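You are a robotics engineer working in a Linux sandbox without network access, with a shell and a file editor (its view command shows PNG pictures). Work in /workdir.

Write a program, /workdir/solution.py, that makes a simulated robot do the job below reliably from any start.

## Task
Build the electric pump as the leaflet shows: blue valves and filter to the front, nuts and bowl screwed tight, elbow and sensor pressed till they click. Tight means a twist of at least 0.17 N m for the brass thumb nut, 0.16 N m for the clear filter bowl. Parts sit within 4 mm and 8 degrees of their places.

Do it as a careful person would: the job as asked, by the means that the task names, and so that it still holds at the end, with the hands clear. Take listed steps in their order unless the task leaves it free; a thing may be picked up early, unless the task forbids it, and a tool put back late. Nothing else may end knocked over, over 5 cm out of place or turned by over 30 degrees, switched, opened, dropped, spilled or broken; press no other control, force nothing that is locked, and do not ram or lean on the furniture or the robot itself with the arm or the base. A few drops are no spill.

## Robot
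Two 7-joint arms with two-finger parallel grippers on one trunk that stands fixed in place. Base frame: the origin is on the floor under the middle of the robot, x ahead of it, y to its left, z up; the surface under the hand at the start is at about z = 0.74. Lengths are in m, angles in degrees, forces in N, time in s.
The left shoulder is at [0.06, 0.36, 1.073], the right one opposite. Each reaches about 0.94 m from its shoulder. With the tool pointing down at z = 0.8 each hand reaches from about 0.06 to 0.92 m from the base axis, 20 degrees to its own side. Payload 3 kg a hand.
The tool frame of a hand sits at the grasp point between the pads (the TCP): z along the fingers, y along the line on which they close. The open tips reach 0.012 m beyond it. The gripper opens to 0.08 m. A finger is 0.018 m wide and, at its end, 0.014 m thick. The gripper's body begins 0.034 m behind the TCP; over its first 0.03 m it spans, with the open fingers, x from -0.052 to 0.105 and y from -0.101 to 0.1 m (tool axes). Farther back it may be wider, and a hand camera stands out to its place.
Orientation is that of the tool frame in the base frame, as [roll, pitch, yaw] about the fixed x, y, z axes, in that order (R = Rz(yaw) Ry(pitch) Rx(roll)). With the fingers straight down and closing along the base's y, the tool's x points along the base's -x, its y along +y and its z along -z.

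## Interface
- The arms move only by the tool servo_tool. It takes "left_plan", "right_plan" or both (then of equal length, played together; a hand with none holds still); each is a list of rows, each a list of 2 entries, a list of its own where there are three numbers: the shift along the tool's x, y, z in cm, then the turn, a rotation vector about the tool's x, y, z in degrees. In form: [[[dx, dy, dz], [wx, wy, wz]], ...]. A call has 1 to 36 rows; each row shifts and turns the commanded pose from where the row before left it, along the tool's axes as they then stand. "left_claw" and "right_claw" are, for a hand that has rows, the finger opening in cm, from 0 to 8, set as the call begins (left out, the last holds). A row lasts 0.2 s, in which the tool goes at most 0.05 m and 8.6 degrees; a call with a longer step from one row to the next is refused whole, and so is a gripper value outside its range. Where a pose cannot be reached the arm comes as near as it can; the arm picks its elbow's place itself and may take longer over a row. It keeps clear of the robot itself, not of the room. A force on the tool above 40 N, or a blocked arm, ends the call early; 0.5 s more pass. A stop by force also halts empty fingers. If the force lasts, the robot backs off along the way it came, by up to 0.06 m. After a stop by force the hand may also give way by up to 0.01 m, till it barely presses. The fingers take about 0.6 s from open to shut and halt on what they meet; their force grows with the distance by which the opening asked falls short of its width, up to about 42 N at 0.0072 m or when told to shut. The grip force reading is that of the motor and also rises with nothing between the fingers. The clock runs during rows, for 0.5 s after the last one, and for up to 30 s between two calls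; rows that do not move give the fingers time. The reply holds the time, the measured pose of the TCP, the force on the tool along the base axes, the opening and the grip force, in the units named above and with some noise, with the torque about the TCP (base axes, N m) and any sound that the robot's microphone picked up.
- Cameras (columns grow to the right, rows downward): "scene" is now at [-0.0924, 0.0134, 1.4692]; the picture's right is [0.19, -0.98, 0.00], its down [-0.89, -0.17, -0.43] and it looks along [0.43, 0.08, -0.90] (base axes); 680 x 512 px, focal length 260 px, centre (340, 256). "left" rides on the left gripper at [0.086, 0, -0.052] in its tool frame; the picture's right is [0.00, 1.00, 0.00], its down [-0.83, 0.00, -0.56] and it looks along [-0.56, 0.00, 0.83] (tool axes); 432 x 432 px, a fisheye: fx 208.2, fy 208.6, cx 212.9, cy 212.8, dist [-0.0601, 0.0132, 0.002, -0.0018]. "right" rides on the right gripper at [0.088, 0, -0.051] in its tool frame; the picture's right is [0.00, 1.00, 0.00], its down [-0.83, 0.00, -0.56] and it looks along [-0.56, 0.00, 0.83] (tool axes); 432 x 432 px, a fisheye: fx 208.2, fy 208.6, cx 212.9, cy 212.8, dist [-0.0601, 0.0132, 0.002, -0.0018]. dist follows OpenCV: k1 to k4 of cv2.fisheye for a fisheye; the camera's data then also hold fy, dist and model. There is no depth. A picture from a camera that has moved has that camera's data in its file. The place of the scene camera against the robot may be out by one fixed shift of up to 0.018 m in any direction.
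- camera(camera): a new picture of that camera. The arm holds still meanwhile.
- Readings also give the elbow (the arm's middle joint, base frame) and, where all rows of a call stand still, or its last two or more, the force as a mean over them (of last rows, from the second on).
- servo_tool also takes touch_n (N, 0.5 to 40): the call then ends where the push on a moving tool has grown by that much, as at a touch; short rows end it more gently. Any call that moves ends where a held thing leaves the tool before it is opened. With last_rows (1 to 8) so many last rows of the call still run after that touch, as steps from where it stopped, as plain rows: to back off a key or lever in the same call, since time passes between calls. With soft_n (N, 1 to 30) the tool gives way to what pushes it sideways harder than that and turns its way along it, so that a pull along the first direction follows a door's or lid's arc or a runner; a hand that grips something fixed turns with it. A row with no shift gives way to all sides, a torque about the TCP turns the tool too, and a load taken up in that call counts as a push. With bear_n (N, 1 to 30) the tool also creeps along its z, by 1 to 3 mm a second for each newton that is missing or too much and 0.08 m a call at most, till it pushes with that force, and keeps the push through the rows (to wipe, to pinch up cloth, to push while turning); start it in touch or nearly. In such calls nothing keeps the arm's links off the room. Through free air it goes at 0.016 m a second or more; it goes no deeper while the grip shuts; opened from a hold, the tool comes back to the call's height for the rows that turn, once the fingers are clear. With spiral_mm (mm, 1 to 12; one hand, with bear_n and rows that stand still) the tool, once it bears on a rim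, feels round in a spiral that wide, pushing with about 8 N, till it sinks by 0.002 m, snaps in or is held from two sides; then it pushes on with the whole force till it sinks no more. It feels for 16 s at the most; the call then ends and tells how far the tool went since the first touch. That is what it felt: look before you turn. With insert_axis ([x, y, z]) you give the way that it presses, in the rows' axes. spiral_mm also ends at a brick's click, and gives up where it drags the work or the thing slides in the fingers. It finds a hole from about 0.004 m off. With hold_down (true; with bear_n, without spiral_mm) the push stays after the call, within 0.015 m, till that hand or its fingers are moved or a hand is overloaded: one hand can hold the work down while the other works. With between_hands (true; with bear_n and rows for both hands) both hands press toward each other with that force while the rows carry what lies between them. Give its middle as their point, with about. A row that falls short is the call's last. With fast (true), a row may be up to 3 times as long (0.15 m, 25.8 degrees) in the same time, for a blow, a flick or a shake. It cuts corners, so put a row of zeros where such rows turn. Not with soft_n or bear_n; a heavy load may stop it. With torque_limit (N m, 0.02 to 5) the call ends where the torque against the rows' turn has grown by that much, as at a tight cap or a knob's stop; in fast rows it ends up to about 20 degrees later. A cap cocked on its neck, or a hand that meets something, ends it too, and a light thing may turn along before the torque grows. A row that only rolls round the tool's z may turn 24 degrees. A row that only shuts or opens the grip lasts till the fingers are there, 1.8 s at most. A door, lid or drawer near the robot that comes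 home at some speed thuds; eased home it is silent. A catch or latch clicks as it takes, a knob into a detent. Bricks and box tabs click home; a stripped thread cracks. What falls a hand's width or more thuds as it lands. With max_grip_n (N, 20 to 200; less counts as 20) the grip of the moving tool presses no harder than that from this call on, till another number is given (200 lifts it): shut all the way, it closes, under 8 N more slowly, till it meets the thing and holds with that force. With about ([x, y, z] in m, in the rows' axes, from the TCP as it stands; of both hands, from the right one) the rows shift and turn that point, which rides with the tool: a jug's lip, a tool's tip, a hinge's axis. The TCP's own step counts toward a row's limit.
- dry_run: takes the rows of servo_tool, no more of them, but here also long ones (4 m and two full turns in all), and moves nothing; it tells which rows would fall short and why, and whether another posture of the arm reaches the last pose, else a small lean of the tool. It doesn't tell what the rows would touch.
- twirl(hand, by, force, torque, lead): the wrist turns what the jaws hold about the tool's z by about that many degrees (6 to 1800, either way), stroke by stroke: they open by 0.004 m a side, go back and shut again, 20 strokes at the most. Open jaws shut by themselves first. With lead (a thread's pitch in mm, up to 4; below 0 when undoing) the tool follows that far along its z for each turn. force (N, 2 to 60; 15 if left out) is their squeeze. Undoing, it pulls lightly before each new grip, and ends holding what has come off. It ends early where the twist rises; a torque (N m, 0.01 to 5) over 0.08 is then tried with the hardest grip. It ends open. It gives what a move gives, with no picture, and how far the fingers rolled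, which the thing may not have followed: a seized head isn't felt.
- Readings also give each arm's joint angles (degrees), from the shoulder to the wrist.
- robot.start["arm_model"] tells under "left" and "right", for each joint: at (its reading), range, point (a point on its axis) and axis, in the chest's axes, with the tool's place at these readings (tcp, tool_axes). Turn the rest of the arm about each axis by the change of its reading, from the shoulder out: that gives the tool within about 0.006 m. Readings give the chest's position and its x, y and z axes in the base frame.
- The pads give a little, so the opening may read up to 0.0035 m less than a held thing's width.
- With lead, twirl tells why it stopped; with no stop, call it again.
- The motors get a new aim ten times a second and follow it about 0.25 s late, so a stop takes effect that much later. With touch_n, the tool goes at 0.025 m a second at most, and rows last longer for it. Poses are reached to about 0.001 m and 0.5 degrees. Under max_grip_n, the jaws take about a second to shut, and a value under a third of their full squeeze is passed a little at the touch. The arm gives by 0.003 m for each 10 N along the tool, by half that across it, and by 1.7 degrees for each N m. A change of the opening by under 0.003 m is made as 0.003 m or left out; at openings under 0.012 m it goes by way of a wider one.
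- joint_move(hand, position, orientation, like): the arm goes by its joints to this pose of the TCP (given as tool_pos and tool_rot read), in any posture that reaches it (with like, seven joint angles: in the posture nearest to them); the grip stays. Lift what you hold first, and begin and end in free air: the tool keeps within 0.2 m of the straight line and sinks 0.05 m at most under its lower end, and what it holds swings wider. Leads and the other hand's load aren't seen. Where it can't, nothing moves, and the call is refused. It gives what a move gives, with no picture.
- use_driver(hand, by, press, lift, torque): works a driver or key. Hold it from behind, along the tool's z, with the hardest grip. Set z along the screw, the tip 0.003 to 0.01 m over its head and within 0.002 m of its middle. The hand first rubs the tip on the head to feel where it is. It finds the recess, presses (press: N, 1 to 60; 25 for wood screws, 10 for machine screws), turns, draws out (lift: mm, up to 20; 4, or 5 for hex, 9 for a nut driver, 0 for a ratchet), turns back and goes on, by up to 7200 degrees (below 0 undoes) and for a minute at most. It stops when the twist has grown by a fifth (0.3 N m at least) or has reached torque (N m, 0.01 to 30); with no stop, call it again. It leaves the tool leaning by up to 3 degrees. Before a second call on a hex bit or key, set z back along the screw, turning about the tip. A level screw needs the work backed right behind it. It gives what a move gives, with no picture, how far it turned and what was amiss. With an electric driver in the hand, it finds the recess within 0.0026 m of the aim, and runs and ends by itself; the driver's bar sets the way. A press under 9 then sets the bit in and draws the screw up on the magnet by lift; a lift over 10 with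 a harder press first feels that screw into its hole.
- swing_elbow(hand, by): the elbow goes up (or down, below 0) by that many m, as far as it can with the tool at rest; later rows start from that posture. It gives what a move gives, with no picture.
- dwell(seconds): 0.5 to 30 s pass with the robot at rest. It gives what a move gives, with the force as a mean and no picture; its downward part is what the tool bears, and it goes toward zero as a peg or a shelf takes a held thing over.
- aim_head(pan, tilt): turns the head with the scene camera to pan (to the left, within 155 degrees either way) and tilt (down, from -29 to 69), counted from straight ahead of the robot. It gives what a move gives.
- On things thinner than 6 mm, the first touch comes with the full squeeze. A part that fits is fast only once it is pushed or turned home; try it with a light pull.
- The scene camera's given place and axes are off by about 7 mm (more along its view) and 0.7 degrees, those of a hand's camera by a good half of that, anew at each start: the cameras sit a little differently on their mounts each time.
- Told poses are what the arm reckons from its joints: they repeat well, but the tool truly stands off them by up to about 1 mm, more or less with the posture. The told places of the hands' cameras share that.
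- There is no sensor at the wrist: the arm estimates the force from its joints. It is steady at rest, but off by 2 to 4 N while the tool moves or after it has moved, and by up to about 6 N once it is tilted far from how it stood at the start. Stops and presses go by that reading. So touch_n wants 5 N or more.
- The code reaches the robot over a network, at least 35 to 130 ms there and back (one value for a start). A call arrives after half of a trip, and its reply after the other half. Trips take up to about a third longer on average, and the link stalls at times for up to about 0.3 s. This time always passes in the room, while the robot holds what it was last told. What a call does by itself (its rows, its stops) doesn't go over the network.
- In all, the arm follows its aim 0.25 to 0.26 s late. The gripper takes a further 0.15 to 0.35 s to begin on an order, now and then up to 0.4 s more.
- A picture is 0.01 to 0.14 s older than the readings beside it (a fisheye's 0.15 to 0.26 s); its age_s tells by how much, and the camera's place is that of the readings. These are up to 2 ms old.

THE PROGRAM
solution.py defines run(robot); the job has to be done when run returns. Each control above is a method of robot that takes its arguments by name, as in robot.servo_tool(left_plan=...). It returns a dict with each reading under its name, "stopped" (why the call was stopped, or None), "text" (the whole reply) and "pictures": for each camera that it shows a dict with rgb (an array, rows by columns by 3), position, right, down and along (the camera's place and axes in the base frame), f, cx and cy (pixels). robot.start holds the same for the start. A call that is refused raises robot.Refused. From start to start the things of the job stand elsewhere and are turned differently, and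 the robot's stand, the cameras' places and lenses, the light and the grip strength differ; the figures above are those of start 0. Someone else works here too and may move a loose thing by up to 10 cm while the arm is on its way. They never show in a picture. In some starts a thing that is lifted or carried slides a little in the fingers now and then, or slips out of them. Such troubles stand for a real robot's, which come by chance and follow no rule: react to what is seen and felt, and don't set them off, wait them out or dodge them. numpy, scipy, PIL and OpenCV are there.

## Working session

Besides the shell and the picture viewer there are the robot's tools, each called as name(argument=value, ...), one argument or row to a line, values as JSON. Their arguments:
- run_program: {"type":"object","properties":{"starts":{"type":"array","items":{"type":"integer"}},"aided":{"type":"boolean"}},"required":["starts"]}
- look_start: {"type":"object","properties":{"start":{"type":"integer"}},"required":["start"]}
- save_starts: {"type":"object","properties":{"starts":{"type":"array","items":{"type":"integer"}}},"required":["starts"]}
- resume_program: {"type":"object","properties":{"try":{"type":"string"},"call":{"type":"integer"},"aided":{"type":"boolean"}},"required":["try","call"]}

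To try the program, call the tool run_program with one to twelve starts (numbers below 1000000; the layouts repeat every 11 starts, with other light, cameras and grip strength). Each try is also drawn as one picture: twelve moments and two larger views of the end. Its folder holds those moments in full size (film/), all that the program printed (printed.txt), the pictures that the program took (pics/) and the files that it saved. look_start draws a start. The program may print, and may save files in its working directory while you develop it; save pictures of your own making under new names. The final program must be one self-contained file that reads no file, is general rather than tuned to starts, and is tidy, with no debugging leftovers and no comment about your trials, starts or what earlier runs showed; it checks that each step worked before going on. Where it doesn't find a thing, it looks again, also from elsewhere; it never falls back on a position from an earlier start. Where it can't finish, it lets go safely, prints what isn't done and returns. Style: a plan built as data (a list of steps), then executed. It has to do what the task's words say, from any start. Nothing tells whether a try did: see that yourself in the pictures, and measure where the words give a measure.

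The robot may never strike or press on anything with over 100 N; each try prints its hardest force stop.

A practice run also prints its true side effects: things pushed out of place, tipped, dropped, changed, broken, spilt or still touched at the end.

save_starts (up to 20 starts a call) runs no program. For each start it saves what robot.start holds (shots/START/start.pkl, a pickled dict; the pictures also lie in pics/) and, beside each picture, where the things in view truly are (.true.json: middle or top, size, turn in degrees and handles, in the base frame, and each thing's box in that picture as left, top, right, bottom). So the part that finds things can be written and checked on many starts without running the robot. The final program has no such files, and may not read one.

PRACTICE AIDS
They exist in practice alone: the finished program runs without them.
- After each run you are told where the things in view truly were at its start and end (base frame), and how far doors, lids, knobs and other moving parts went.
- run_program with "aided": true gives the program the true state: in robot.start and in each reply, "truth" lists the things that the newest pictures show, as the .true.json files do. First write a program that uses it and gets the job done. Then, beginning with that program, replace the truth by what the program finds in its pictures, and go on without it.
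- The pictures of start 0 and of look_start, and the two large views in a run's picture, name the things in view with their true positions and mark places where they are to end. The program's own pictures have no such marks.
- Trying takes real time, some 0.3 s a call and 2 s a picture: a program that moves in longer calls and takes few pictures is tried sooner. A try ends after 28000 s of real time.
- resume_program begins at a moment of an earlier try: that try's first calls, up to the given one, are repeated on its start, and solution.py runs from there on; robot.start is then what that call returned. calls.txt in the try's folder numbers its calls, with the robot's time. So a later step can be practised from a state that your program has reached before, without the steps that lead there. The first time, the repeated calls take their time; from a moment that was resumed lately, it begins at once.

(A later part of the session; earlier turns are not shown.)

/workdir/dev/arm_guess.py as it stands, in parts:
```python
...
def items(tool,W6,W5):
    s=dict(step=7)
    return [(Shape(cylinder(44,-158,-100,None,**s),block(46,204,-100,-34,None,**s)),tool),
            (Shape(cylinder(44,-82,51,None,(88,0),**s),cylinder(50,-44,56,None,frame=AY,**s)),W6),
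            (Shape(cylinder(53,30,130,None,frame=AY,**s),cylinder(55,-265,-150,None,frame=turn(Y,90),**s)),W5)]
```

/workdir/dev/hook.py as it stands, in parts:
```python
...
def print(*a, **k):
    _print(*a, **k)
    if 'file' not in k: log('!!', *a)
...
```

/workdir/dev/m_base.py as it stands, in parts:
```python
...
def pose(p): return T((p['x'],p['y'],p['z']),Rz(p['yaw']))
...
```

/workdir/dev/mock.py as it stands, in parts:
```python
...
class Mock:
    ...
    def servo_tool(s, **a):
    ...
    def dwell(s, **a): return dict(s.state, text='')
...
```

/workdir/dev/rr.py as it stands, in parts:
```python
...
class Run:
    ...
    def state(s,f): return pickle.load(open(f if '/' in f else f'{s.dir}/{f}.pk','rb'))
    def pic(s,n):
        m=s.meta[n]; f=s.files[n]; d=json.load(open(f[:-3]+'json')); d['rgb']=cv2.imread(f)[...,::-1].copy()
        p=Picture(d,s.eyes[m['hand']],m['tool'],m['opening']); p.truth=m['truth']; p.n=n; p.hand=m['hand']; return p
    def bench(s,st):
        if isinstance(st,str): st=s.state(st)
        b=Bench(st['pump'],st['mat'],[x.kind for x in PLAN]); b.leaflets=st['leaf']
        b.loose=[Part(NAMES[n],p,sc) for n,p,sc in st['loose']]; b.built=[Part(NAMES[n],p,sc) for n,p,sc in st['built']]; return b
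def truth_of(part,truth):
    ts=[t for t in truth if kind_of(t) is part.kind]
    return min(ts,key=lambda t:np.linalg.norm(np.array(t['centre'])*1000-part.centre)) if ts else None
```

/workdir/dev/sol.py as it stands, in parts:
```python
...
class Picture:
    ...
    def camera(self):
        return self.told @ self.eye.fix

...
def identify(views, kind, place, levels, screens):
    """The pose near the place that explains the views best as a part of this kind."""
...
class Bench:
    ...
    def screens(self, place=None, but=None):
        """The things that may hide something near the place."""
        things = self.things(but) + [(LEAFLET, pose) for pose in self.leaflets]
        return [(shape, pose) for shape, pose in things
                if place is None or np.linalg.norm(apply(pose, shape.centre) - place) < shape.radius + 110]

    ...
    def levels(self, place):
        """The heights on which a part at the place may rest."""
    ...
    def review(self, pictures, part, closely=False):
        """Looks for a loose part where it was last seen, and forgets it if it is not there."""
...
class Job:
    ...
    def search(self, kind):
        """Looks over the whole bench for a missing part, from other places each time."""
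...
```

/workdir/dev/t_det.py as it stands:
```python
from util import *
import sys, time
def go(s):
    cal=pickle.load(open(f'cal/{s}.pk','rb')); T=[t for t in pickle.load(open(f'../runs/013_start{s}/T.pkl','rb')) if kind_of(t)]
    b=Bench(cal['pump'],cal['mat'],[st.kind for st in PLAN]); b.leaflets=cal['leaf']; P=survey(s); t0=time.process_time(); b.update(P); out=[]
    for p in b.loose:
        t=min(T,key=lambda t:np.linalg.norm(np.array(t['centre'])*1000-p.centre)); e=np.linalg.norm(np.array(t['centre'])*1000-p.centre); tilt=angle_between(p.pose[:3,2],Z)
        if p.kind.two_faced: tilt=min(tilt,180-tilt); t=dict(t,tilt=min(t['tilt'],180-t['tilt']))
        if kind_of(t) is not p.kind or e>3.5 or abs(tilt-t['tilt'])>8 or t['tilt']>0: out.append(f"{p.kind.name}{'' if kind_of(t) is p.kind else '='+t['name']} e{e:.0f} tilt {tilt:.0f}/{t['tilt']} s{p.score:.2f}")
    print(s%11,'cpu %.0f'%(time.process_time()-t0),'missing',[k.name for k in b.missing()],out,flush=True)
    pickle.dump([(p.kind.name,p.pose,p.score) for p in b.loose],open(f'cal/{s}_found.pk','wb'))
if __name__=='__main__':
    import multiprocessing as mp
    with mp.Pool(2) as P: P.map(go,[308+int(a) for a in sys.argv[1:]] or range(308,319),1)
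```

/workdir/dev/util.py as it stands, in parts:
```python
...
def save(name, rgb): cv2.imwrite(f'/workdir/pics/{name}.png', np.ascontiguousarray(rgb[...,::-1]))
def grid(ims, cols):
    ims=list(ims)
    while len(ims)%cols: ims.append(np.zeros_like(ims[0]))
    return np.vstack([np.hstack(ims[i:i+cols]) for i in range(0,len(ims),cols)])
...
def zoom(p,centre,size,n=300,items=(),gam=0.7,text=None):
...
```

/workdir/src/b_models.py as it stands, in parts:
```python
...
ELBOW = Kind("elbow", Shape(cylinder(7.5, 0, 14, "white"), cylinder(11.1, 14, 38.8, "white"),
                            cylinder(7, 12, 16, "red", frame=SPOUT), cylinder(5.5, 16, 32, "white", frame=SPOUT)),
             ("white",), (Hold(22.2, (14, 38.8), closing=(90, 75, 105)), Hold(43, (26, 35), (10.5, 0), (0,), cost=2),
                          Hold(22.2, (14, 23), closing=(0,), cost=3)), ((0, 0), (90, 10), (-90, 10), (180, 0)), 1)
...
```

```bash
cd /workdir; cat > dev/t_in.py <<'EOF'
import glob,re,collections,sys
import numpy as np
D=collections.defaultdict(list)
for f in sorted(glob.glob(f'/workdir/runs/{sys.argv[1]}_start*/log.txt')):
    s=f.split('start')[1][:3]; step=None
    for l in open(f):
        m=re.search(r'take (\D+) \[',l)
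        if m: step=m.group(1)
        m=re.search(r's   in (\S+)',l)
        if m: h=float(m.group(1))
        m=re.search(r'(\d+) \d+s   inspect (\S+) \[(.*?)\] \S+ e\[(.*?)\] tilt (\d+)/(\d+)',l)
        if m:
            o=np.array(m.group(3).split(),float); e=np.array(m.group(4).split(),float); t=o-e
            odd=abs(o[2])>1 or int(m.group(6))>3 or abs(t[2])>1.8 or np.hypot(*o[:2])>2.2 or int(m.group(5))>3
            D[step].append(f"\n   {s}:{m.group(1)} in {h} sc {m.group(2)} seen {o} true {t.round(1)} tilt {m.group(5)}/{m.group(6)}" if odd else f"({t[0]:.0f},{t[1]:.0f})")
for k,v in D.items(): print(k,''.join(x for x in v if x[0]=='('),''.join(x for x in v if x[0]!='('))
EOF
python3 dev/t_in.py 021
```

```text
hub (0,0)(0,0)(0,1)(-0,-0)(0,-1)(1,-0)(-0,-0)(-0,0)(0,2)(1,-0) 
   429:51 in 0.3 sc 0.74 seen [ 0.4 -0.7  1.8] true [ 0.6 -0.4  0.3] tilt 2/0
bearing (2,1)(0,-1)(0,0)(1,1)(-0,-1)(2,-1)(-0,-1)(-0,0)(2,0) 
   436:88 in 0.2 sc 0.48 seen [-2.  -1.2  2.4] true [-0.3 -1.1  0.3] tilt 1/0
   439:72 in 0.8 sc 0.60 seen [-0.7 -2.2  0. ] true [-0.3 -1.3 -0.1] tilt 0/0
housing (2,-0)(0,-1)(0,0)(1,1)(0,-1)(1,1)(-0,0)(1,-0) 
   432:136 in 3.1 sc 0.71 seen [-0.1 -0.7  2. ] true [-0.1 -0.1  0.3] tilt 0/0
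   436:107 in 14.1 sc 0.73 seen [0.4 2.  1.7] true [-0.3  0.9  0.4] tilt 0/0
   438:119 in 4.4 sc 0.66 seen [-0.7 -0.7  2.6] true [-0.6  0.4  0.8] tilt 0/0
diaphragm (1,1)(0,-1)(-1,-0)(2,-2)(-0,-0)(1,1)(-0,1)(0,0)(1,-1) 
   432:156 in 0.8 sc 0.70 seen [ 0.9 -0.7  3.4] true [ 0.  -0.2 -0.1] tilt 1/0
   433:113 in 2.0 sc 0.80 seen [0.6 0.6 1.3] true [-0.1  0.7  0. ] tilt 0/0
piston (-1,2)(0,-1)(0,0)(-1,-1)(-0,-0)(-0,-1)(0,-1)(0,0)(-0,-1)(1,-1)(1,1)(-1,-1)(-0,2)(0,0)(0,0)(2,-0)(1,1) 
   429:133 in 2.2 sc 0.80 seen [-1.7  0.4  3.5] true [-1.5 -0.4  2.7] tilt 12/14
   431:222 in 0.2 sc 0.76 seen [-1.2 -1.9 -1.9] true [-0.7 -1.6 -0.6] tilt 5/0
   431:260 in 0.2 sc 0.84 seen [-1.5  0.5 -2.8] true [-1.8  0.5 -0.7] tilt 4/0
   432:177 in 1.6 sc 0.70 seen [ 1.2 -1.5  4.5] true [ 1.  -0.1  2.2] tilt 0/21
   432:198 in 4.8 sc 0.75 seen [-1.2 -1.7  2.5] true [-1.  -2.2  2.2] tilt 8/22
   432:229 in -0.5 sc 1.01 seen [-2.1 -0.7  0. ] true [-1.  -0.2  0.2] tilt 0/0
   437:131 in 1.9 sc 0.88 seen [0.1 1.3 0. ] true [-2.2  0.3  3.5] tilt 0/15
valve plate (0,1)(0,1)(1,-1)(0,-1)(-0,-1)(-0,-0) 
   432:252 in 4.1 sc 0.79 seen [0.3 0.4 3.3] true [1.  0.8 0.2] tilt 1/0
   433:174 in 43.6 sc 0.15 seen [ 2.   0.  16.5] true [ 0.9 31.6 36.3] tilt 0/42
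   438:214 in 1.4 sc 0.76 seen [0.5 0.  2. ] true [0.4 0.4 0.7] tilt 0/0
   439:184 in 1.4 sc 0.83 seen [-0.   0.3  1.3] true [0.8 0.7 0. ] tilt 0/0
red valve (2,-0)(-2,-2)(-2,-1)(0,-1)(-2,-1)(-1,2)(-0,0)(-1,-1)(1,-0)(1,2)(-0,-1)(-0,1)(-1,-0)(-0,2)(-1,0)(2,0)(1,1)(-0,1) 
   430:247 in -0.5 sc 0.71 seen [-2.  -1.3  0. ] true [-1.9 -0.7 -0.3] tilt 0/0
   432:291 in -0.7 sc 0.66 seen [1.4 1.8 0. ] true [0.1 0.8 0.1] tilt 0/0
   433:217 in 3.6 sc 0.22 seen [ 2.9 -2.5  9. ] true [  66.9  -58.4 -138.8] tilt 0/101
   433:247 in -2.6 sc -0.16 seen [0.7 1.3 0. ] true [  67.   -58.4 -138.8] tilt 0/101
   433:383 in -1.5 sc -0.13 seen [0.9 2.3 0. ] true [ -91.    -1.3 -138.8] tilt 0/101
   433:440 in -2.0 sc -0.10 seen [0.3 3.2 0. ] true [ -52.   478.7 -878.8] tilt 0/101
blue valve (2,-2)(0,-0)(0,1)(-2,0)(-1,1)(1,0)(-1,0)(-0,-1)(1,-0)(-2,-1)(-1,-1)(0,0)(-0,0)(-0,-0)(1,1) 
   429:269 in -1.1 sc 0.57 seen [-2.  -2.   2.1] true [-0.4 -1.5  0.6] tilt 6/0
   430:266 in -1.0 sc 0.70 seen [-1.8 -1.4  0. ] true [ 0.1 -0.8 -0.3] tilt 0/0
   431:358 in -1.0 sc 0.70 seen [-2.   1.1  0. ] true [ 0.2 -0.6 -0.8] tilt 0/0
   432:335 in -0.3 sc 0.74 seen [-1.8 -1.6  0. ] true [1.  0.8 0.1] tilt 0/0
pump head (0,0)(0,-0)(1,1)(-0,0)(1,0)(-0,1) 
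   429:338 in 1.7 sc 0.72 seen [-0.7  0.5  2.3] true [-0.3  0.7  1.2] tilt 1/0
   438:363 in -0.1 sc 0.71 seen [-0.9  0.6  1.5] true [-0.4  0.5  1.1] tilt 1/0
   439:283 in 0.6 sc 0.75 seen [-0.6  0.2  1.8] true [-0.1 -0.3  0.4] tilt 1/0
filter (0,-0)(0,0)(1,1)(0,0)(-0,-0)(1,1)(-0,0)(-0,-0) 
   431:473 in 1.1 sc 0.46 seen [-0.7  1.  -0.9] true [ 1.2  0.6 -0.6] tilt 5/0
elbow (1,-0)(0,-0)(0,-0)(-1,0)(-1,0) 
   429:726 in 1.4 sc 0.50 seen [-2.4  0.8  2.2] true [-2.5  0.   1.9] tilt 0/0
   432:456 in 1.8 sc 0.57 seen [0.3 1.2 4.5] true [0.  0.4 1.4] tilt 0/0
   432:475 in 2.2 sc 0.51 seen [0.8 1.1 2.3] true [1.  0.4 1.4] tilt 1/0
   438:464 in 2.8 sc 0.38 seen [-0.6  1.   4.5] true [-0.5  0.   1.9] tilt 0/0
```

```bash
cd /workdir; cat > dev/t_in2.py <<'EOF'
import glob,re,collections,sys
for f in sorted(glob.glob('/workdir/runs/0[12][19]_start*/log.txt')):
    s=f.split('start')[1][:3]; step=None; zs=[]
    for l in open(f):
        m=re.search(r'take (\D+) \[.*c\d+ (\d+) (\d+)',l)
        if m: step=m.group(1); lean=m.group(3)
        if ' held ' in l and 'before' in l: zs=[]; e=re.search(r'after e\[(.*?)\]',l); e=e and e.group(1)
        m=re.search(r'servo.* z (\S+) w',l)
        if m: zs.append((float(m.group(1)),'c' if 'two sides' in l else 'f' if 'spiral' in l else 't'))
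        m=re.search(r's   in (\S+)',l)
        if m and step==sys.argv[1] and len(zs)>1: print(s,l.split()[0],'lean',lean,'e',e,' '.join(f'{z-zs[-1][0]+float(m.group(1)):.1f}{k}' for z,k in zs))
EOF
python3 dev/t_in2.py piston; python3 dev/t_in2.py "red valve"
```

```text
418 164 lean 0 e -1.   2.2 -0.1 5.6t 0.8c
419 218 lean 0 e -0.5 -0.9 -0.1 4.9t 0.4c
421 188 lean 30 e -1.8  1.5 -0.4 4.9t 0.5c
422 131 lean 0 e  0.4 -0.4  0.5 4.1t 0.5c
422 171 lean 0 e -0.6  2.1  2.6 6.8t 4.9c 4.6t 2.2c
422 192 lean 0 e -0.3  0.3  0.5 4.1t 0.7c
423 239 lean 10 e -0.8  0.1 -0.4 3.9t 0.3c
429 128 lean 0 e -0.3  0.8 -1.1 4.3t 2.2c
429 149 lean 20 e -1.  -0.5 -0.7 2.1t -1.2f
431 255 lean 0 e 0.6 0.2 0.8 3.2t 0.2c
432 172 lean 30 e  0.7  1.7 -0.8 4.1t 1.6c
432 193 lean 0 e 0.9 0.7 1.8 5.1t 4.8c
432 224 lean 30 e -0.7  2.3 -0.1 4.0t -0.5c
435 190 lean 10 e -0.2 -0.7  0.5 3.4t 0.4c
436 170 lean 30 e  0.1  0.4 -0.4 3.3t 0.1c
437 126 lean 0 e  0.5  1.  -0.9 4.2t 1.9c
439 157 lean 20 e  0.1 -0.6 -0.3 4.0t 0.0f
418 205 lean 0 e -0.4 -1.  -1.5 4.3t -0.4c
418 225 lean 0 e -0.3 -1.3 -2.3 5.6t -0.9c
423 299 lean 0 e  0.1  1.7 -2.3 4.0t -1.6c
428 266 lean 0 e -0.4 -0.6 -0.8 4.6t -0.3c
428 286 lean 0 e  0.1 -1.1  0.3 6.4t 1.3c
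429 225 lean 0 e -0.1  0.7 -1.6 4.8t -0.7c
429 245 lean 0 e -0.3  0.9 -2.1 4.6t -0.3c
430 205 lean 0 e -0.3  0.9 -0.9 5.0t -1.3c
430 242 lean 0 e -0.3  0.5  0.1 5.7t -0.5c
431 314 lean 10 e 0.7 0.9 0.3 4.7t -0.7c
433 212 lean 0 e  0.7  0.4 -2.  29.4t 29.9t 20.9f 21.2t 9.8c 9.7t 4.3c 3.6t
433 242 lean 0 e  0.1 -0.2 -1.8 30.6t 29.8t 20.5c 18.8t 12.4c 10.4t -2.6c
435 295 lean 90 e -0.9  0.1  2.3 7.1t 1.6f
435 315 lean 0 e -2.3 -0.6  1.5 7.4t 1.6c
436 311 lean 10 e 0.9 2.2 0.3 6.8t 0.7c
438 229 lean 0 e  0.4  0.2 -0.9 4.3t -0.4c
438 300 lean 0 e 0.3 1.7 4.6 12.3t 12.3t 7.4c 7.4t 7.1c
```

```bash
cd /workdir; awk '/== elbow/{f=1} f' runs/021_start429/log.txt | grep -v "swing\|Traceback\|File\|^    " | cut -c1-140 | head -90; sed -n '95,156p' src/b_models.py | cut -c1-200
```

```text
416 1386s == elbow in the rear port cpu 205
416 1386s take sensor [350.  11.] left c15 30 30 to [ -80. -116.]
420 1424s   saw sensor 0.73 moved 1 (no truth)
428 1449s   held w24.6 before (no truth) after (no truth)
431 1456s     servo  z 768.0 w 24.6 [ 0.8 -0.1  1.7] TOUCH  
433 1460s take elbow [343. -41.] left c22 31 60 to [214.   0.]
438 1474s   saw elbow 0.51 moved 1 e[-1.2 -1.4  3.3] tilt 90/90 yaw -1
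444 1487s !! elbow in the rear port: the fingers missed the elbow
444 1487s take elbow [344. -41.] left c23 51 40 to [199.  -3.]
448 1499s   saw elbow 0.64 moved 10 e[0.2 0.5 3.3] tilt 90/90 yaw 1
448 1499s !! elbow in the rear port: the elbow lies otherwise than it seemed
448 1499s take elbow [346. -51.] right c23 51 40 to [199.  -3.]
453 1515s   saw elbow 0.64 moved 0 e[0.2 0.5 3.3] tilt 90/90 yaw 1
459 1527s !! elbow in the rear port: the fingers missed the elbow
459 1527s SEARCH elbow
497 1605s   FOUND elbow [353. -60.] 0.52 e[ 0.1 -1.2  4.8] tilt 90/90 yaw 2
497 1605s take elbow [353. -60.] left c22 31 60 to [214.   0.]
502 1629s   saw elbow 0.52 moved 0 e[ 0.1 -1.2  4.8] tilt 90/90 yaw 2
508 1642s !! elbow in the rear port: the fingers missed the elbow
508 1642s take elbow [353. -60.] left c23 51 40 to [199.  -3.]
512 1654s   saw elbow 0.52 moved 0 e[ 5.1 -3.2  4.8] tilt 90/90 yaw -4
518 1666s !! elbow in the rear port: the fingers missed the elbow
518 1666s SEARCH elbow
537 1704s   FOUND elbow [348. -71.] 0.51 e[-0.5 -0.5  3.3] tilt 90/90 yaw 0
537 1704s take elbow [348. -71.] right c88 10 10 to [230. -11.]
541 1729s   saw elbow 0.50 moved 1 e[ 1.  -0.4  3.3] tilt 90/90 yaw 1
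547 1743s !! elbow in the rear port: the fingers missed the elbow
547 1743s take elbow [348. -70.] left c87 14 14 to [212. -30.]
552 1769s   saw elbow 0.43 moved 8 e[-1.   0.3  3.3] tilt 90/90 yaw -3
552 1769s !! elbow in the rear port: the elbow lies otherwise than it seemed
552 1769s take elbow [352. -77.] right c89 14 14 to [225.   6.]
557 1797s   saw elbow 0.55 moved 0 e[-0.7  0.4  3. ] tilt 87/90 yaw -2
563 1815s !! elbow in the rear port: the fingers missed the elbow
563 1815s SEARCH elbow
601 1897s   FOUND elbow [357. -80.] 0.55 e[ 0.6 -1.   3.3] tilt 90/90 yaw -1
601 1897s take elbow [357. -80.] left c89 10 10 to [194. -25.]
606 1931s   saw elbow 0.50 moved 2 e[0.5 1.1 3.3] tilt 90/90 yaw 0
612 1945s !! elbow in the rear port: the fingers missed the elbow
612 1945s take elbow [355. -80.] left c88 10 10 to [194. -25.]
616 1969s   saw elbow 0.39 moved 10 e[-0.2  0.2  3.1] tilt 89/90 yaw -3
616 1969s !! elbow in the rear port: the elbow lies otherwise than it seemed
616 1969s take elbow [362. -88.] right c21 49 40 to [206.   2.]
622 1990s   saw elbow 0.63 moved 1 e[ 0.3 -0.4  3.1] tilt 89/90 yaw 0
628 2007s !! elbow in the rear port: the fingers missed the elbow
628 2007s SEARCH elbow
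667 2091s   FOUND elbow [372. -90.] 0.55 e[ 0.4 -1.   3.3] tilt 90/90 yaw -3
667 2091s take elbow [372. -90.] right c85 10 10 to [230. -11.]
671 2120s   saw elbow 0.57 moved 2 e[ 1.5 -0.   3.3] tilt 90/90 yaw 1
677 2134s !! elbow in the rear port: the fingers missed the elbow
677 2134s take elbow [371. -88.] right c25 51 40 to [199.  -3.]
681 2142s   saw elbow 0.55 moved 3 e[1.1 0.6 3.2] tilt 97/90 yaw -0
681 2142s !! elbow in the rear port: the elbow lies otherwise than it seemed
681 2142s take elbow [374. -91.] left c82 7 10 to [194. -25.]
687 2174s   saw elbow 0.65 moved 2 e[0.8 0.3 1.7] tilt 91/90 yaw 0
687 2174s !! elbow in the rear port: the elbow lies otherwise than it seemed
687 2174s take elbow [374. -91.] right c20 31 60 to [206.   2.]
689 2192s !! elbow in the rear port: there is no free way for the hand
689 2192s take elbow [374. -91.] left c22 31 60 to [214.   0.]
694 2207s   saw elbow 0.64 moved 0 e[0.6 0.2 1.7] tilt 91/90 yaw -0
701 2232s   held w41.9 before e[-1.2 -0.7 -1.1] tilt 0/1 yaw 4 after e[-1.2 -0.7 -1.1] tilt 0/1 yaw 4
704 2238s     servo  z 779.2 w 41.9 [-1.2 -0.2 -0.8] TOUCH  
706 2242s take elbow [208.  -8.] left c1 0 0 (0, 41, 57.3)
711 2252s   saw elbow 0.78 moved 2 e[-0.8  0.6 -1.2] tilt 0/0 yaw 0
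718 2270s   held w21.0 before e[-0.1 -0.1 -1.2] tilt 0/0 yaw 0 after e[-0.1 -0.1 -1.2] tilt 0/0 yaw 0
718 2270s   INJECT
721 2276s     servo  z 932.3 w 21.0 [1.  1.3 0.7] TOUCH  
721 2276s   in 1.4
726 2281s   inspect 0.50 [-2.4  0.8  2.2] -100 e[0.1 0.8 0.3] tilt 0/0 yaw 2
TypeError: '>' not supported between instances of 'float' and 'dict'

726 2281s !! Stopped: '>' not supported between instances of 'float' and 'dict'.  Not done: elbow in the rear port; sensor in the middle por
727 2286s end cpu 531 mem ['208704']
                                    for y, ring in ((-12, "blue"), (12, "red")) for r, paint in ((9, ring), (3.5, None))],
                                  *[disc(13, 0, at=(x, 0), under=True) for x in (-16, 16)]),
             ("cream", "blue", "red"), (Hold(56, (0, 17.8), closing=(90,), length=90),), tilts(0, 180, 90, -90), 1)
BLUE_VALVE, RED_VALVE = valve("blue"), valve("red")
BARB = shift(0, -48, 10) @ inverse(SIDEWAYS)
HEAD = Kind("pump head", Shape(*slab(19.8, "black"), cylinder(11, 19.8, 26.8, "black"), disc(6.3, 26.8),
                               cylinder(14, 0, 27.4, "black", (0, 41)), disc(13.9, 27.4, "red", (0, 41)),
                               disc(9.3, 27.4, None, (0, 41)),
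                               cylinder(21.3, 0, 23, "black", (0, -48)), cylinder(17.2, 23, 31.3, "black", (0, -48)),
                               disc(13.3, 31.3, at=(0, -48)),
                               cylinder(7, 21.5, 26, "blue", frame=BARB), cylinder(5, 26, 41.5, "black", frame=BARB)),
            ("black",), (Hold(56, (0, 19.8), (36, 0), (90,), 20),), tilts(0, 177), 1)
NUT = Kind("thumb nut", Shape(cylinder(7.3, 0, 5, "brass"), cylinder(12.5, 5, 14.6, "brass"), *bore(3.2, 0, 14.6)),
           ("brass",), (Hold(25, (5, 14.6)),), tilts(0, 90, 180, 44, 20))
FILTER = Kind("filter", Shape(cylinder(12.8, 0, 35.8, "gauze"),
                              *[disc(r, z, paint, under=z == 0) for z in (0, 35.8)
                                for r, paint in ((12.75, "white"), (10.4, None))]),
              ("white", "gauze"), (Hold(25, (16, 35.8)), Hold(25, (8, 28), cost=1)), tilts(0, 90), two_faced=True)
BOWL = Kind("bowl", Shape(cylinder(21.3, 0, 8, "gauze"), cylinder(21.5, 8, 35.3, "clear", lines="ts"), disc(18, 0, under=True)),
            ("clear",), (Hold(43, (16, 35.3)), Hold(43, (9, 27), cost=1)), tilts(0, 90, 180))
SPOUT = shift(0, 0, 30.5) @ SIDEWAYS
ELBOW = Kind("elbow", Shape(cylinder(7.5, 0, 14, "white"), cylinder(11.1, 14, 38.8, "white"),
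                            cylinder(7, 12, 16, "red", frame=SPOUT), cylinder(5.5, 16, 32, "white", frame=SPOUT)),
             ("white",), (Hold(22.2, (14, 38.8), closing=(90, 75, 105)), Hold(43, (26, 35), (10.5, 0), (0,), cost=2),
                          Hold(22.2, (14, 23), closing=(0,), cost=3)), ((0, 0), (90, 10), (-90, 10), (180, 0)), 1)
SENSOR = Kind("sensor", Shape(cylinder(5.7, 0, 8, "brass"), cylinder(12.9, 8, 27.5, "green"),
                              *[block(5, 0.8, 27.5, 34, "brass", (0, y), step=0.6, lines="ts", firm=False) for y in (-5, 5)]),
              ("green",), (Hold(26, (8, 27.5), closing=tuple(range(0, 180, 30))),),
              ((0, 0), (90, 0), (90, 45), (90, 90), (90, 135), (180, 0), (42, 0), (42, 90)), 2)


# ---------------------------------------------------------------- the work place

# The motor stand.  Its frame is the pump's: origin on the motor plate, x to the right, y to the back.
STAND = Shape(block(103, 55.5, -4, 0, "steel", step=3), cylinder(3.8, 0, 14, "steel", lines="s"),
              *[cylinder(2.8, 0, 79.5, "steel", at, lines="s") for at in STUDS],
              cylinder(30, -80, -4, "motor", step=4, lines="bs"), block(140, 84, -100, -80, "board", step=4),
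              *[disc(4, -80, "steel", (x, y)) for x in (-60, 60) for y in (-32, 32)])
STAND_HEIGHT = 101
TABLE_HEIGHT = 740
MAT_SIZE = (270, 310)
MAT_HEIGHT = 8
CUPS = [(7, 8, (x, -120)) for x in (-100, -45, 10, 65)] + [(11.5, 15, (100, -60)), (9, 8, (100, 5))]
CUP_FLOOR, RAILS = MAT_HEIGHT + 1.5, (-60, 110, MAT_HEIGHT + 8)
MAT = Shape(block(*MAT_SIZE, 0, MAT_HEIGHT, "mat", step=8, lines="t"),
            *[cylinder(r, MAT_HEIGHT, MAT_HEIGHT + h, None, at, lines="") for r, h, at in CUPS],
            *[block(4, 60, MAT_HEIGHT, MAT_HEIGHT + 8, None, (x, 110), lines="") for x in (-90, -30)])
LEAFLET = Shape(block(428, 303, -2, 0, "paper", (0, 151.5), frame=turn(X, 60), step=8, lines="t"))
LEAFLET_ROOM = Shape(*[block(440, 204 - 5 * k, 0, 8.7 * (k + 1), None, (0, 98 + 2.5 * k), step=200) for k in range(32)])


def finger_pads(opening):
    return Shape(*[block(16.6, 8.15, -7, 8.3, "black", (0, side * (opening / 2 + 4)), step=1.2) for side in (1, -1)])


@functools.cache
def hand_screen(opening):
    """What a hand hides from its own camera."""
    parts = [block(length, outer - inner, z0, z1, None, (0, side * (opening + inner + outer) / 2), step=50)
             for length, inner, outer, z0, z1 in ((18, 0, 15, -8, 9.5), (22, 3, 26, -36, -8)) for side in (1, -1)]
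    return Shape(*parts, block(40, 210, -120, -33, None, step=50))
```

```bash
cd /workdir; export OMP_NUM_THREADS=1 OPENBLAS_NUM_THREADS=1; cat > dev/t_429.py <<'EOF'
from rr import *
r=Run('021_start429'); ims=[]
for tag in ('s0438_review','s0541_review','s0622_review'):
    st=r.state(tag); b=r.bench(st); part=b.loose[st['part']]; pics=[r.pic(n) for n in st['pics']]
    b.review(pics,part,True); scr=b.screens(part.centre,part); print(part.centre,part.score,part.merit,part.pose[2,:3])
    old=ELBOW.rests
    object.__setattr__(ELBOW,'rests',((0,0),(90,-10),(-90,10),(180,0))); p2=identify(pics,ELBOW,part.centre,b.levels(part.centre),scr); object.__setattr__(ELBOW,'rests',old)
    print('  new',p2.centre,p2.score,p2.merit,p2.pose[2,:3],truth_of(part,pics[-1].truth)['centre'])
    ims+=[zoom(p,part.centre,90,330,[(ELBOW.shape,q.pose)]) for p in pics for q in (part,p2)]
save('a',grid(ims,4))
EOF
cd dev; python3 t_429.py; sed -n '60,94p' ../src/b_models.py | cut -c1-200
```

```text
[ 452.82 -183.4   760.32] 0.5130653404612964 0.5130653404612964 [0.17 0.98 0.  ]
  new [ 466.35 -180.28  766.81] 0.1054139718770633 0.22770768000932212 [0. 0. 1.] [0.454, -0.182, 0.757]
[ 423.98 -187.36  760.32] 0.5034719434830096 0.5034719434830096 [0.17 0.98 0.  ]
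  new [ 423.89 -187.29  756.62] 0.6919717740070379 1.1571572253290923 [-0.17  0.98  0.  ] [0.423, -0.187, 0.757]
[ 406.44 -202.24  760.15] 0.6965187265772561 0.6965187265772561 [0.02 1.   0.02]
  new [ 407.28 -202.2   756.62] 0.695452993856743 1.1124642499263042 [-0.17  0.98  0.  ] [0.406, -0.202, 0.757]
    paints: tuple
    holds: tuple
    rests: tuple
    turns: int = 0
    two_faced: bool = False


def slab(height, paint):
    return [block(104, 56, 0, height, paint, corner=6, step=3)] + [d for at in STUDS for d in bore(3.3, 0, height, at)]


def tilts(*angles):
    return tuple((a, 0) for a in angles)


def valve(paint):
    shape = Shape(cylinder(3.4, 0, 6.4, paint, step=1.2), cylinder(7.6, 6.4, 8.4, paint, step=1.2),
                  cylinder(6.2, 8.4, 16.6, paint, step=1.2))
    return Kind(paint + " valve", shape, (paint,), (Hold(12.4, (8.4, 16.6)), Hold(15.2, (6.4, 8.4), cost=5)), tilts(0, 101, 180))


HUB = Kind("hub", Shape(cylinder(13.2, 0, 2.8, "brass"), cylinder(10.4, 2.8, 16.5, "brass"), *bore(4.4, 0, 16.5)),
           ("brass",), (Hold(20.8, (4, 16.5)),), tilts(0, 101, 180, 30))
BEARING = Kind("bearing", Shape(cylinder(17.5, 0, 10.8, "chrome", step=1.5),
                                *[disc(r, z, paint, under=z == 0) for z in (0, 10.8)
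                                  for r, paint in ((15.4, "seal"), (13.3, "chrome"), (11, None))]),
               ("seal", "chrome"), (Hold(35, (0, 10.8)),), tilts(0, 90, 20), two_faced=True)
HOUSING = Kind("housing", Shape(*slab(19.7, "grey"), *bore(19.7, 0, 19.7)),
               ("grey",), (Hold(56, (0, 19.7), closing=(90,), length=90),), tilts(0, 90), 2, True)
DIAPHRAGM = Kind("diaphragm", Shape(*slab(4.8, "black"), *bore(8.4, 0, 4.8, (-16, 0)), *bore(8.4, 0, 4.8, (16, 0))),
                 ("black",), (Hold(56, (0, 4.8), closing=(90,), length=90),), tilts(0), 2, True)
PISTON = Kind("piston", Shape(cylinder(7.6, 0, 5, "orange"), cylinder(11.9, 5, 14.6, "orange")),
              ("orange",), (Hold(24, (5, 14.6)),), tilts(0, 90, 180, 49, 20))
PLATE = Kind("valve plate", Shape(*slab(17.8, "cream"),
                                  *[disc(r, 17.8, paint, (x, y)) for x in (-16, 16)
```

View /workdir/pics/a.png

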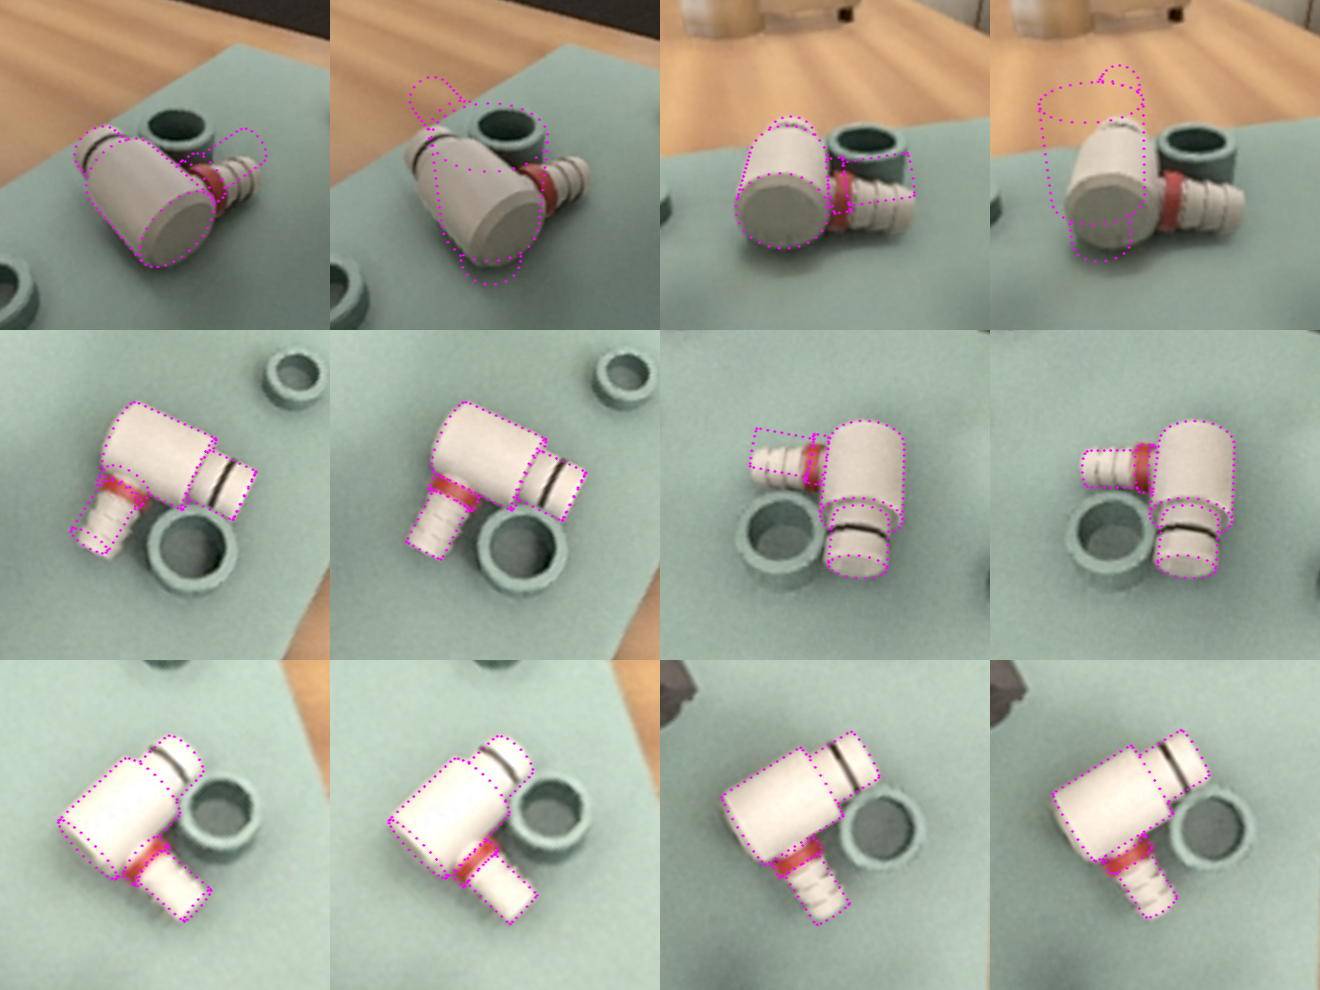

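```bash
cd /workdir; export OMP_NUM_THREADS=1 OPENBLAS_NUM_THREADS=1; cat > dev/t_429.py <<'EOF'
from rr import *
r=Run('021_start429'); last=None
for n,m in sorted(r.meta.items()):
    for t in m['truth']:
        if 'sensor' in t['name'] and (t['centre'],t['tilt'])!=last: last=(t['centre'],t['tilt']); print(n,t['name'],t['centre'],t['tilt'],t['yaw'])
EOF
cd dev; python3 t_429.py; cd ..; for s in 435 436 438; do echo == $s; grep -B4 "missed" runs/021_start$s/log.txt | grep -v swing | cut -c1-140; done; for s in 431 439; do echo == $s;  grep -B3 -A1 "above 40\|force on the tool \(was\|rose\|exc\)\|N[,;]" runs/021_start$s/log.txt | cut -c1-170 | head; done
```

```text
34 green pressure sensor [0.504, -0.19, 0.762] 0 -90.0
252 green pressure sensor [0.505, -0.19, 0.762] 0 -90.0
451 green pressure sensor [0.378, 0.24, 0.754] 0 170.0
== 435
32 55s survey pump [593.4 160.1 841.6] -90.0 missing [] cpu 79
32 55s == hub on the shaft cpu 79
32 55s take hub [  71. -150.] right c3 0 0 (0, 0, 0)
36 90s   saw hub 0.80 moved 2 e[-0.1  0.6  0.9] tilt 0/0
42 102s !! hub on the shaft: the fingers missed the hub
42 102s take hub [  70. -148.] right c3 0 0 (0, 0, 0)
46 111s   saw hub 0.82 moved 2 e[0.9 0.2 0.9] tilt 0/0
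52 122s !! hub on the shaft: the fingers missed the hub
52 122s SEARCH hub
79 168s   FOUND hub [  73. -150.] 0.77 e[-0.9 -1.4  0.9] tilt 0/0
79 168s take hub [  73. -150.] right c3 0 0 (0, 0, 0)
84 186s   saw hub 0.84 moved 3 e[1.5 0.4 0.9] tilt 0/0
90 198s !! hub on the shaft: the fingers missed the hub
== 436
32 55s survey pump [494.3 160.1 840.7] -90.0 missing [] cpu 82
32 55s == hub on the shaft cpu 82
32 55s take hub [-131.    5.] right c9 40 40 (0, 0, 0)
36 94s   saw hub 0.90 moved 2 e[43.8 12.3 -0. ] tilt 0/0
42 106s !! hub on the shaft: the fingers missed the hub
== 438
32 56s survey pump [693.5 109.5 840.4] -90.0 missing [] cpu 69
32 56s == hub on the shaft cpu 69
32 56s take hub [478. -83.] right c3 0 0 (0, 0, 0)
36 92s   saw hub 0.81 moved 1 e[ 0.1 -1.7 -0.3] tilt 0/0
42 104s !! hub on the shaft: the fingers missed the hub
--
266 631s   in 0.1
271 637s   inspect 0.82 [-1.3 -1.   0. ] -90 e[-0.7 -1.4 -0.6] tilt 0/0
271 637s take red valve [-16. -12.] left c4 0 0 (16, 12, 36.7)
277 654s   saw red valve 0.65 moved 7 e[-1.9 -0.5  5.5] tilt 0/0
283 665s !! right red valve: the fingers missed the red valve
== 431
== 439
```

```bash
cd /workdir; cat > solution.py <<'EOF'
def run(robot):
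    s = robot.start
    print(s["right_tool_pos"], s["right_tool_rot"], s["right_width"], s["right_wrist_force"])
    r = robot.servo_tool(right_plan=[[[0, 0, 0], [0, 0, 0]]], right_claw=0)
    print(r["t"] - s["t"], r["right_tool_pos"], r["right_width"], r["right_gripper_force"], r["right_wrist_force"], r["stopped"])
    for _ in range(2):
        r = robot.dwell(seconds=0.5)
        print(r["right_width"], r["right_gripper_force"])
    robot.camera(camera="right")
EOF
sed -n '36,42p' runs/021_start435/calls.txt
```

```text
36 90.1 s camera
37 92.0 s servo_tool
38 94.6 s servo_tool
39 97.0 s servo_tool
40 98.1 s servo_tool
41 99.3 s servo_tool
42 101.5 s servo_tool
```

resume_program(
  try="021_start435",
  call=39,
  aided=true,
)

```text
start 435: the program ran to its end; ended at 100 s after 4 calls; force stops 0; side effects: ep hub is still touched; picture: runs/023_start435/film.png
truly, at the start (base frame, m): brass drive hub middle [0.445, 0.089, 0.748], turned -145.0 degrees; steel bearing middle [0.796, -0.093, 0.745], turned -13.0 degrees; grey drive housing middle [0.486, 0.277, 0.75], turned -107.0 degrees; black diaphragm middle [0.709, -0.03, 0.758], turned -90.0 degrees; orange piston middle [0.415, -0.006, 0.747], turned -176.0 degrees; orange piston middle [0.587, -0.303, 0.747], turned -161.0 degrees; cream valve plate middle [0.606, 0.344, 0.749], turned -89.0 degrees; blue inlet valve middle [0.479, 0.01, 0.758], turned -90.0 degrees; blue inlet valve middle [0.479, -0.1, 0.758], turned -90.0 degrees; red outlet valve middle [0.461, -0.029, 0.755], turned 43.0 degrees; red outlet valve middle [0.479, -0.155, 0.758], turned -90.0 degrees; black pump head middle [0.533, 0.528, 0.756], turned 15.0 degrees; gauze filter middle [0.711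, -0.117, 0.766], turned -25.0 degrees; brass thumb nut middle [0.539, -0.125, 0.755], turned -90.0 degrees; brass thumb nut middle [0.604, -0.125, 0.755], turned -90.0 degrees; clear filter bowl middle [0.709, -0.19, 0.766], turned -90.0 degrees
truly, at the end (base frame, m): brass drive hub middle [0.443, 0.088, 0.75], turned -137.0 degrees; steel bearing middle [0.796, -0.093, 0.745], turned -13.0 degrees; grey drive housing middle [0.486, 0.277, 0.75], turned -107.0 degrees; black diaphragm middle [0.709, -0.03, 0.758], turned -90.0 degrees; orange piston middle [0.415, -0.006, 0.747], turned -176.0 degrees; orange piston middle [0.587, -0.303, 0.747], turned -161.0 degrees; cream valve plate middle [0.606, 0.344, 0.749], turned -89.0 degrees; blue inlet valve middle [0.479, 0.01, 0.758], turned -90.0 degrees; blue inlet valve middle [0.479, -0.1, 0.758], turned -90.0 degrees; red outlet valve middle [0.461, -0.029, 0.755], turned 43.0 degrees; red outlet valve middle [0.479, -0.155, 0.758], turned -90.0 degrees; black pump head middle [0.533, 0.528, 0.756], turned 15.0 degrees; gauze filter middle [0.711, -0.117, 0.766], turned -25.0 degrees; brass thumb nut middle [0.539, -0.125, 0.755], turned -90.0 degrees; brass thumb nut middle [0.604, -0.125, 0.755], turned -90.0 degrees; clear filter bowl middle [0.709, -0.19, 0.766], turned -90.0 degrees
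[0.445, 0.0891, 0.7576] [-179.9, -0.4, 179.4] 0.039 [0.3, -0.6, 0.5]
1.0999999999999943 [0.4451, 0.0892, 0.7565] 0.0252 32.2 [0.1, -0.2, -0.1] None
0.0252 32.3
0.0252 31.9
```

```bash
cd /workdir; ls runs/023_start435/pics | tail -4; python3 -c "
import cv2,glob,numpy as np
f=sorted(glob.glob('runs/023_start435/pics/*right.png'))[-1]; im=cv2.imread(f)[::-1,::-1]
cv2.imwrite('pics/a.png',cv2.resize(im[40:220,110:330],None,fx=4,fy=4,interpolation=cv2.INTER_CUBIC))"
```

```text
056_right.json
056_right.png
```

View /workdir/pics/a.png

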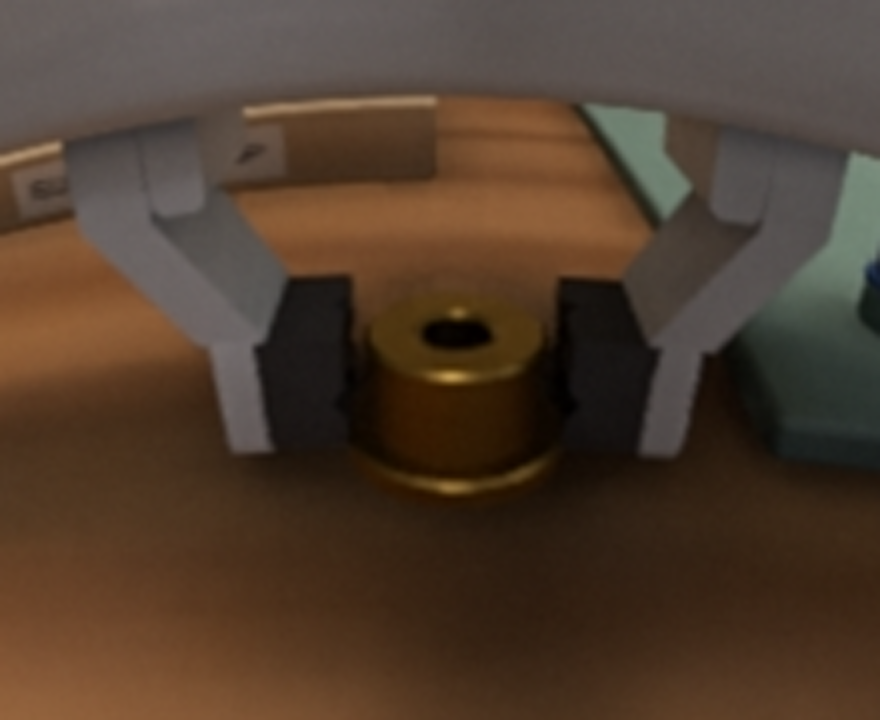

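```bash
cd /workdir; cat runs/021_start4*/log.txt | grep "servo\|twirl" | sed 's/.*\] //' | cut -c1-50 | sed 's/[0-9.]\+/N/g' | sort | uniq -c | sort -rn | head -12; for s in 431 439; do echo == $s;  grep -B4 -A2 "blocked\|exceed\|limit\|over" runs/021_start$s/log.txt | grep -v "==" | cut -c1-170 | head -24; done
```

```text
    209 TOUCH  
     72 it sank and bears again, or is held from two sides
     42    right hand out of reach, approached as far as t
     36   N
     36   
     27 the twist at the wrist rose to the torque asked fo
     27    left hand out of reach, approached as far as th
     12 the arm was blocked  
      5 the arm was blocked (forearm on something outside)
      3 the held thing left the tool thud 
      3  thud, thud 
      3  thud 
== 431
57 173s     servo {'bear_n': 12} z 760.2 w 0.0 [ 2.8  3.5 11. ]   
62 180s   mat [43.4  1.3] -0.1
62 180s slide bearing [42. 92.] left c25 [13.8 -8. ] 15
67 224s   saw bearing 0.64 moved 1 e[-0.4  0.8  1.2] tilt 0/0
70 231s     servo  z 771.9 w 79.8 [-0.4  0.5  0.4] the arm was blocked  
72 234s     servo  z 774.2 w 79.8 [ 1.3 -0.5  0.6] the arm was blocked  
72 234s !! bearing on the hub: the fingers met something on their way to the bearing
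72 234s slide bearing [41. 93.] left c27 [15.9 -1.7] 24
77 276s   saw bearing 0.60 moved 1 e[-1.6  0.9  1.2] tilt 0/0
80 284s     servo  z 791.5 w 79.8 [ 0.1  0.7 -0.1] the arm was blocked (hand on something outside)  
82 288s     servo {'bear_n': 5} z 789.8 w 79.8 [ 0.6 -0.5 -0.9] the arm was blocked (hand on something outside)  
83 290s slide bearing [57. 90.] right c17 [49.7 -5.3] 21
88 334s   saw bearing 0.46 moved 11 e[-1.3 -4.6  1.2] tilt 0/0
--
92 374s slide bearing [42. 93.] left c26 [13.8 -8. ] 20
94 411s     swing {'by': np.float64(0.0774531810213457)} z 1149.4 w 79.8 [-0.1  1.3  0.9]   
96 417s   saw bearing 0.66 moved 0 e[-0.4 -0.6  1.2] tilt 0/0
99 424s     servo  z 780.3 w 79.8 [0.7 0.8 0.8] TOUCH  
100 432s     servo {'bear_n': 5} z 782.3 w 79.8 [ 2.8 -1.2 -3.7] the arm was blocked  
101 435s slide bearing [56. 85.] right c19 [ 43.2 -25.1] 44
103 472s     swing {'by': np.float64(0.07414637459300093)} z 1152.7 w 79.8 [-0.1  0.5  0.7]   
--
465 1646s   held w24.0 before e[-0.5 -0.3  2.3] tilt 0/2 after e[-0.5 -0.3  2.3] tilt 0/2
468 1651s     servo  z 939.4 w 24.0 [0.2 0.1 0.7] TOUCH  
== 439
113 294s   inspect 0.90 [-0.2 -0.6  0. ] -90 e[-0.9  0.6  0.4] tilt 0/0 yaw -0
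113 294s take piston [ 37. 131.] right c5 0 0 (-16, 0, 20.6)
117 308s   saw piston 0.96 moved 1 e[0.  0.8 0.5] tilt 0/0
120 314s     servo  z 762.4 w 42.4 [-2.5 -0.7  0.4] the arm was blocked  
122 318s !! left piston: the fingers met something on their way to the piston
122 318s take piston [ 37. 132.] right c5 0 0 (-16, 0, 20.6)
--
141 353s take piston [231. 215.] left c9 20 20 (16, 0, 20.6)
146 367s   saw piston 0.84 moved 1 e[ 0.7 -0.2  0.5] tilt 0/0
153 383s   held w22.2 before e[ 0.1 -0.6 -0.3] tilt 0/0 after e[ 0.1 -0.6 -0.3] tilt 0/0
156 388s     servo  z 884.8 w 22.2 [ 3.5 -1.6  2.6] TOUCH  
157 390s     servo {'bear_n': 10, 'spiral_mm': 4} z 880.8 w 22.2 [ 1.3 -2.4  1.3] the force on the tool passed its limit at 40 N (the readings are from after the   
157 390s   in 0.0
162 396s   inspect 0.80 [0.3 1.5 0. ] -89 e[-0.4  0.8  0.1] tilt 0/0
--
344 1111s   held w24.1 before e[ 0.3 -1.1 -0.1] tilt 0/0 after e[ 0.3 -1.1 -0.1] tilt 0/0
347 1116s     servo  z 933.2 w 24.1 [ 1.2 -0.9  0.5] TOUCH  
347 1116s   in -0.2
352 1122s   inspect 0.37 [-1.5  0.1  0. ] -88 e[-1.3  0.3  0.1] tilt 0/0
352 1122s take bowl [355. 128.] left c2 3 0 (0, -48, 73.7)
356 1130s   saw bowl 0.90 moved 1 e[-1.   0.8 -0.2] tilt 0/0
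```

```bash
cd /workdir; cat dev/mock.py | head -70; grep -n "levels(\|Bench(" src/*.py dev/t_det.py dev/t_rev.py dev/t_plan.py dev/t_lie.py dev/rr.py | cut -c1-140
```

```text
"""kinematic stand-in for the robot, to shake out code paths"""
import sys, json, pickle, numpy as np, runpy, os
from scipy.spatial.transform import Rotation as Rot
class Mock:
    class Refused(Exception): pass
    def __init__(s, k):
        s.start = pickle.load(open(f'/workdir/shots/{k}/start.pkl', 'rb')); s.state = {a: b for a, b in s.start.items() if a not in ('pictures',)}
        s.truth = []
        for c in ('scene', 'left', 'right'):
            for t in json.load(open(f'/workdir/shots/{k}/pics/000_{c}.true.json'))['things']:
                if not any(t['centre'] == u['centre'] for u in s.truth): s.truth.append(t)
        s.start['truth'] = s.truth; s.rows = 0; s.calls = 0
    def servo_tool(s, **a):
        s.calls += 1
        for h in ('left', 'right'):
            if h + '_plan' not in a: continue
            p = np.array(s.state[h + '_tool_pos']); R = Rot.from_euler('xyz', s.state[h + '_tool_rot'], degrees=True)
            assert 1 <= len(a[h + '_plan']) <= 36
            for d, w in a[h + '_plan']:
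                if np.linalg.norm(d) > 5 or (np.linalg.norm(w) > 8.6 and not (np.linalg.norm(w[:2]) < 1e-6 and abs(w[2]) <= 24)): raise s.Refused(f'{d} {w}')
                p = p + R.apply(np.array(d) / 100); R = R * Rot.from_rotvec(w, degrees=True); s.rows += 1
            s.state[h + '_tool_pos'] = p.tolist(); s.state[h + '_tool_rot'] = R.as_euler('xyz', degrees=True).tolist()
            if h + '_claw' in a: s.state[h + '_width'] = a[h + '_claw'] / 100
        s.state['t'] = round(s.rows * .2 + s.calls * .7, 1)
        return dict(s.state, text='')
    def camera(s, camera): return dict(pictures={camera: s.start['pictures'][camera]}, truth=s.truth)
    def twirl(s, **a): return dict(s.state, text='tight')
    def aim_head(s, **a): return dict(s.state, text="")
    def dwell(s, **a): return dict(s.state, text='')
if __name__ == '__main__':
    os.makedirs('/tmp/mock', exist_ok=True); os.chdir('/tmp/mock')
    runpy.run_path('/workdir/solution.py')['run'](Mock(int(sys.argv[1])))
src/g_bench.py:45:    def levels(self, place):
src/g_bench.py:76:            if identify(views, kind, part.centre, self.levels(part.centre), screens).merit > now.merit + 0.07:
src/g_bench.py:88:            anew = identify(views, part.kind, part.centre, self.levels(part.centre), screens)
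src/g_bench.py:132:                    part = identify(views, kind, place, self.levels(place), screens)
src/g_bench.py:134:                        part = better(part, identify(views, kind, part.centre, self.levels(part.centre), screens))
src/i_job.py:127:        self.bench = Bench(mat @ shift(STAND_NEAR), mat, [step.kind for step in PLAN])
dev/t_det.py:5:    b=Bench(cal['pump'],cal['mat'],[st.kind for st in PLAN]); b.leaflets=cal['leaf']; P=survey(s); t0=time.process_time(); b.
dev/t_plan.py:8:    b=job.bench=Bench(cal['pump'],cal['mat'],[st.kind for st in PLAN]); b.leaflets=cal['leaf']
dev/t_lie.py:15:    c=np.array(t['centre'])*1000; sc=b.screens(part.centre,part); k=part.kind; level=b.levels(c)[-1]; row=[]
dev/t_lie.py:21:    got=identify(ps,k,part.centre,b.levels(part.centre),sc)
dev/t_lie.py:22:    print(name[-3:],n,' | '.join(row),'|| got %.2f tilt %.0f h%.0f'%(got.score,angle_between(got.pose[:3,2],Z),heading(got.p
dev/rr.py:18:        b=Bench(st['pump'],st['mat'],[x.kind for x in PLAN]); b.leaflets=st['leaf']
```

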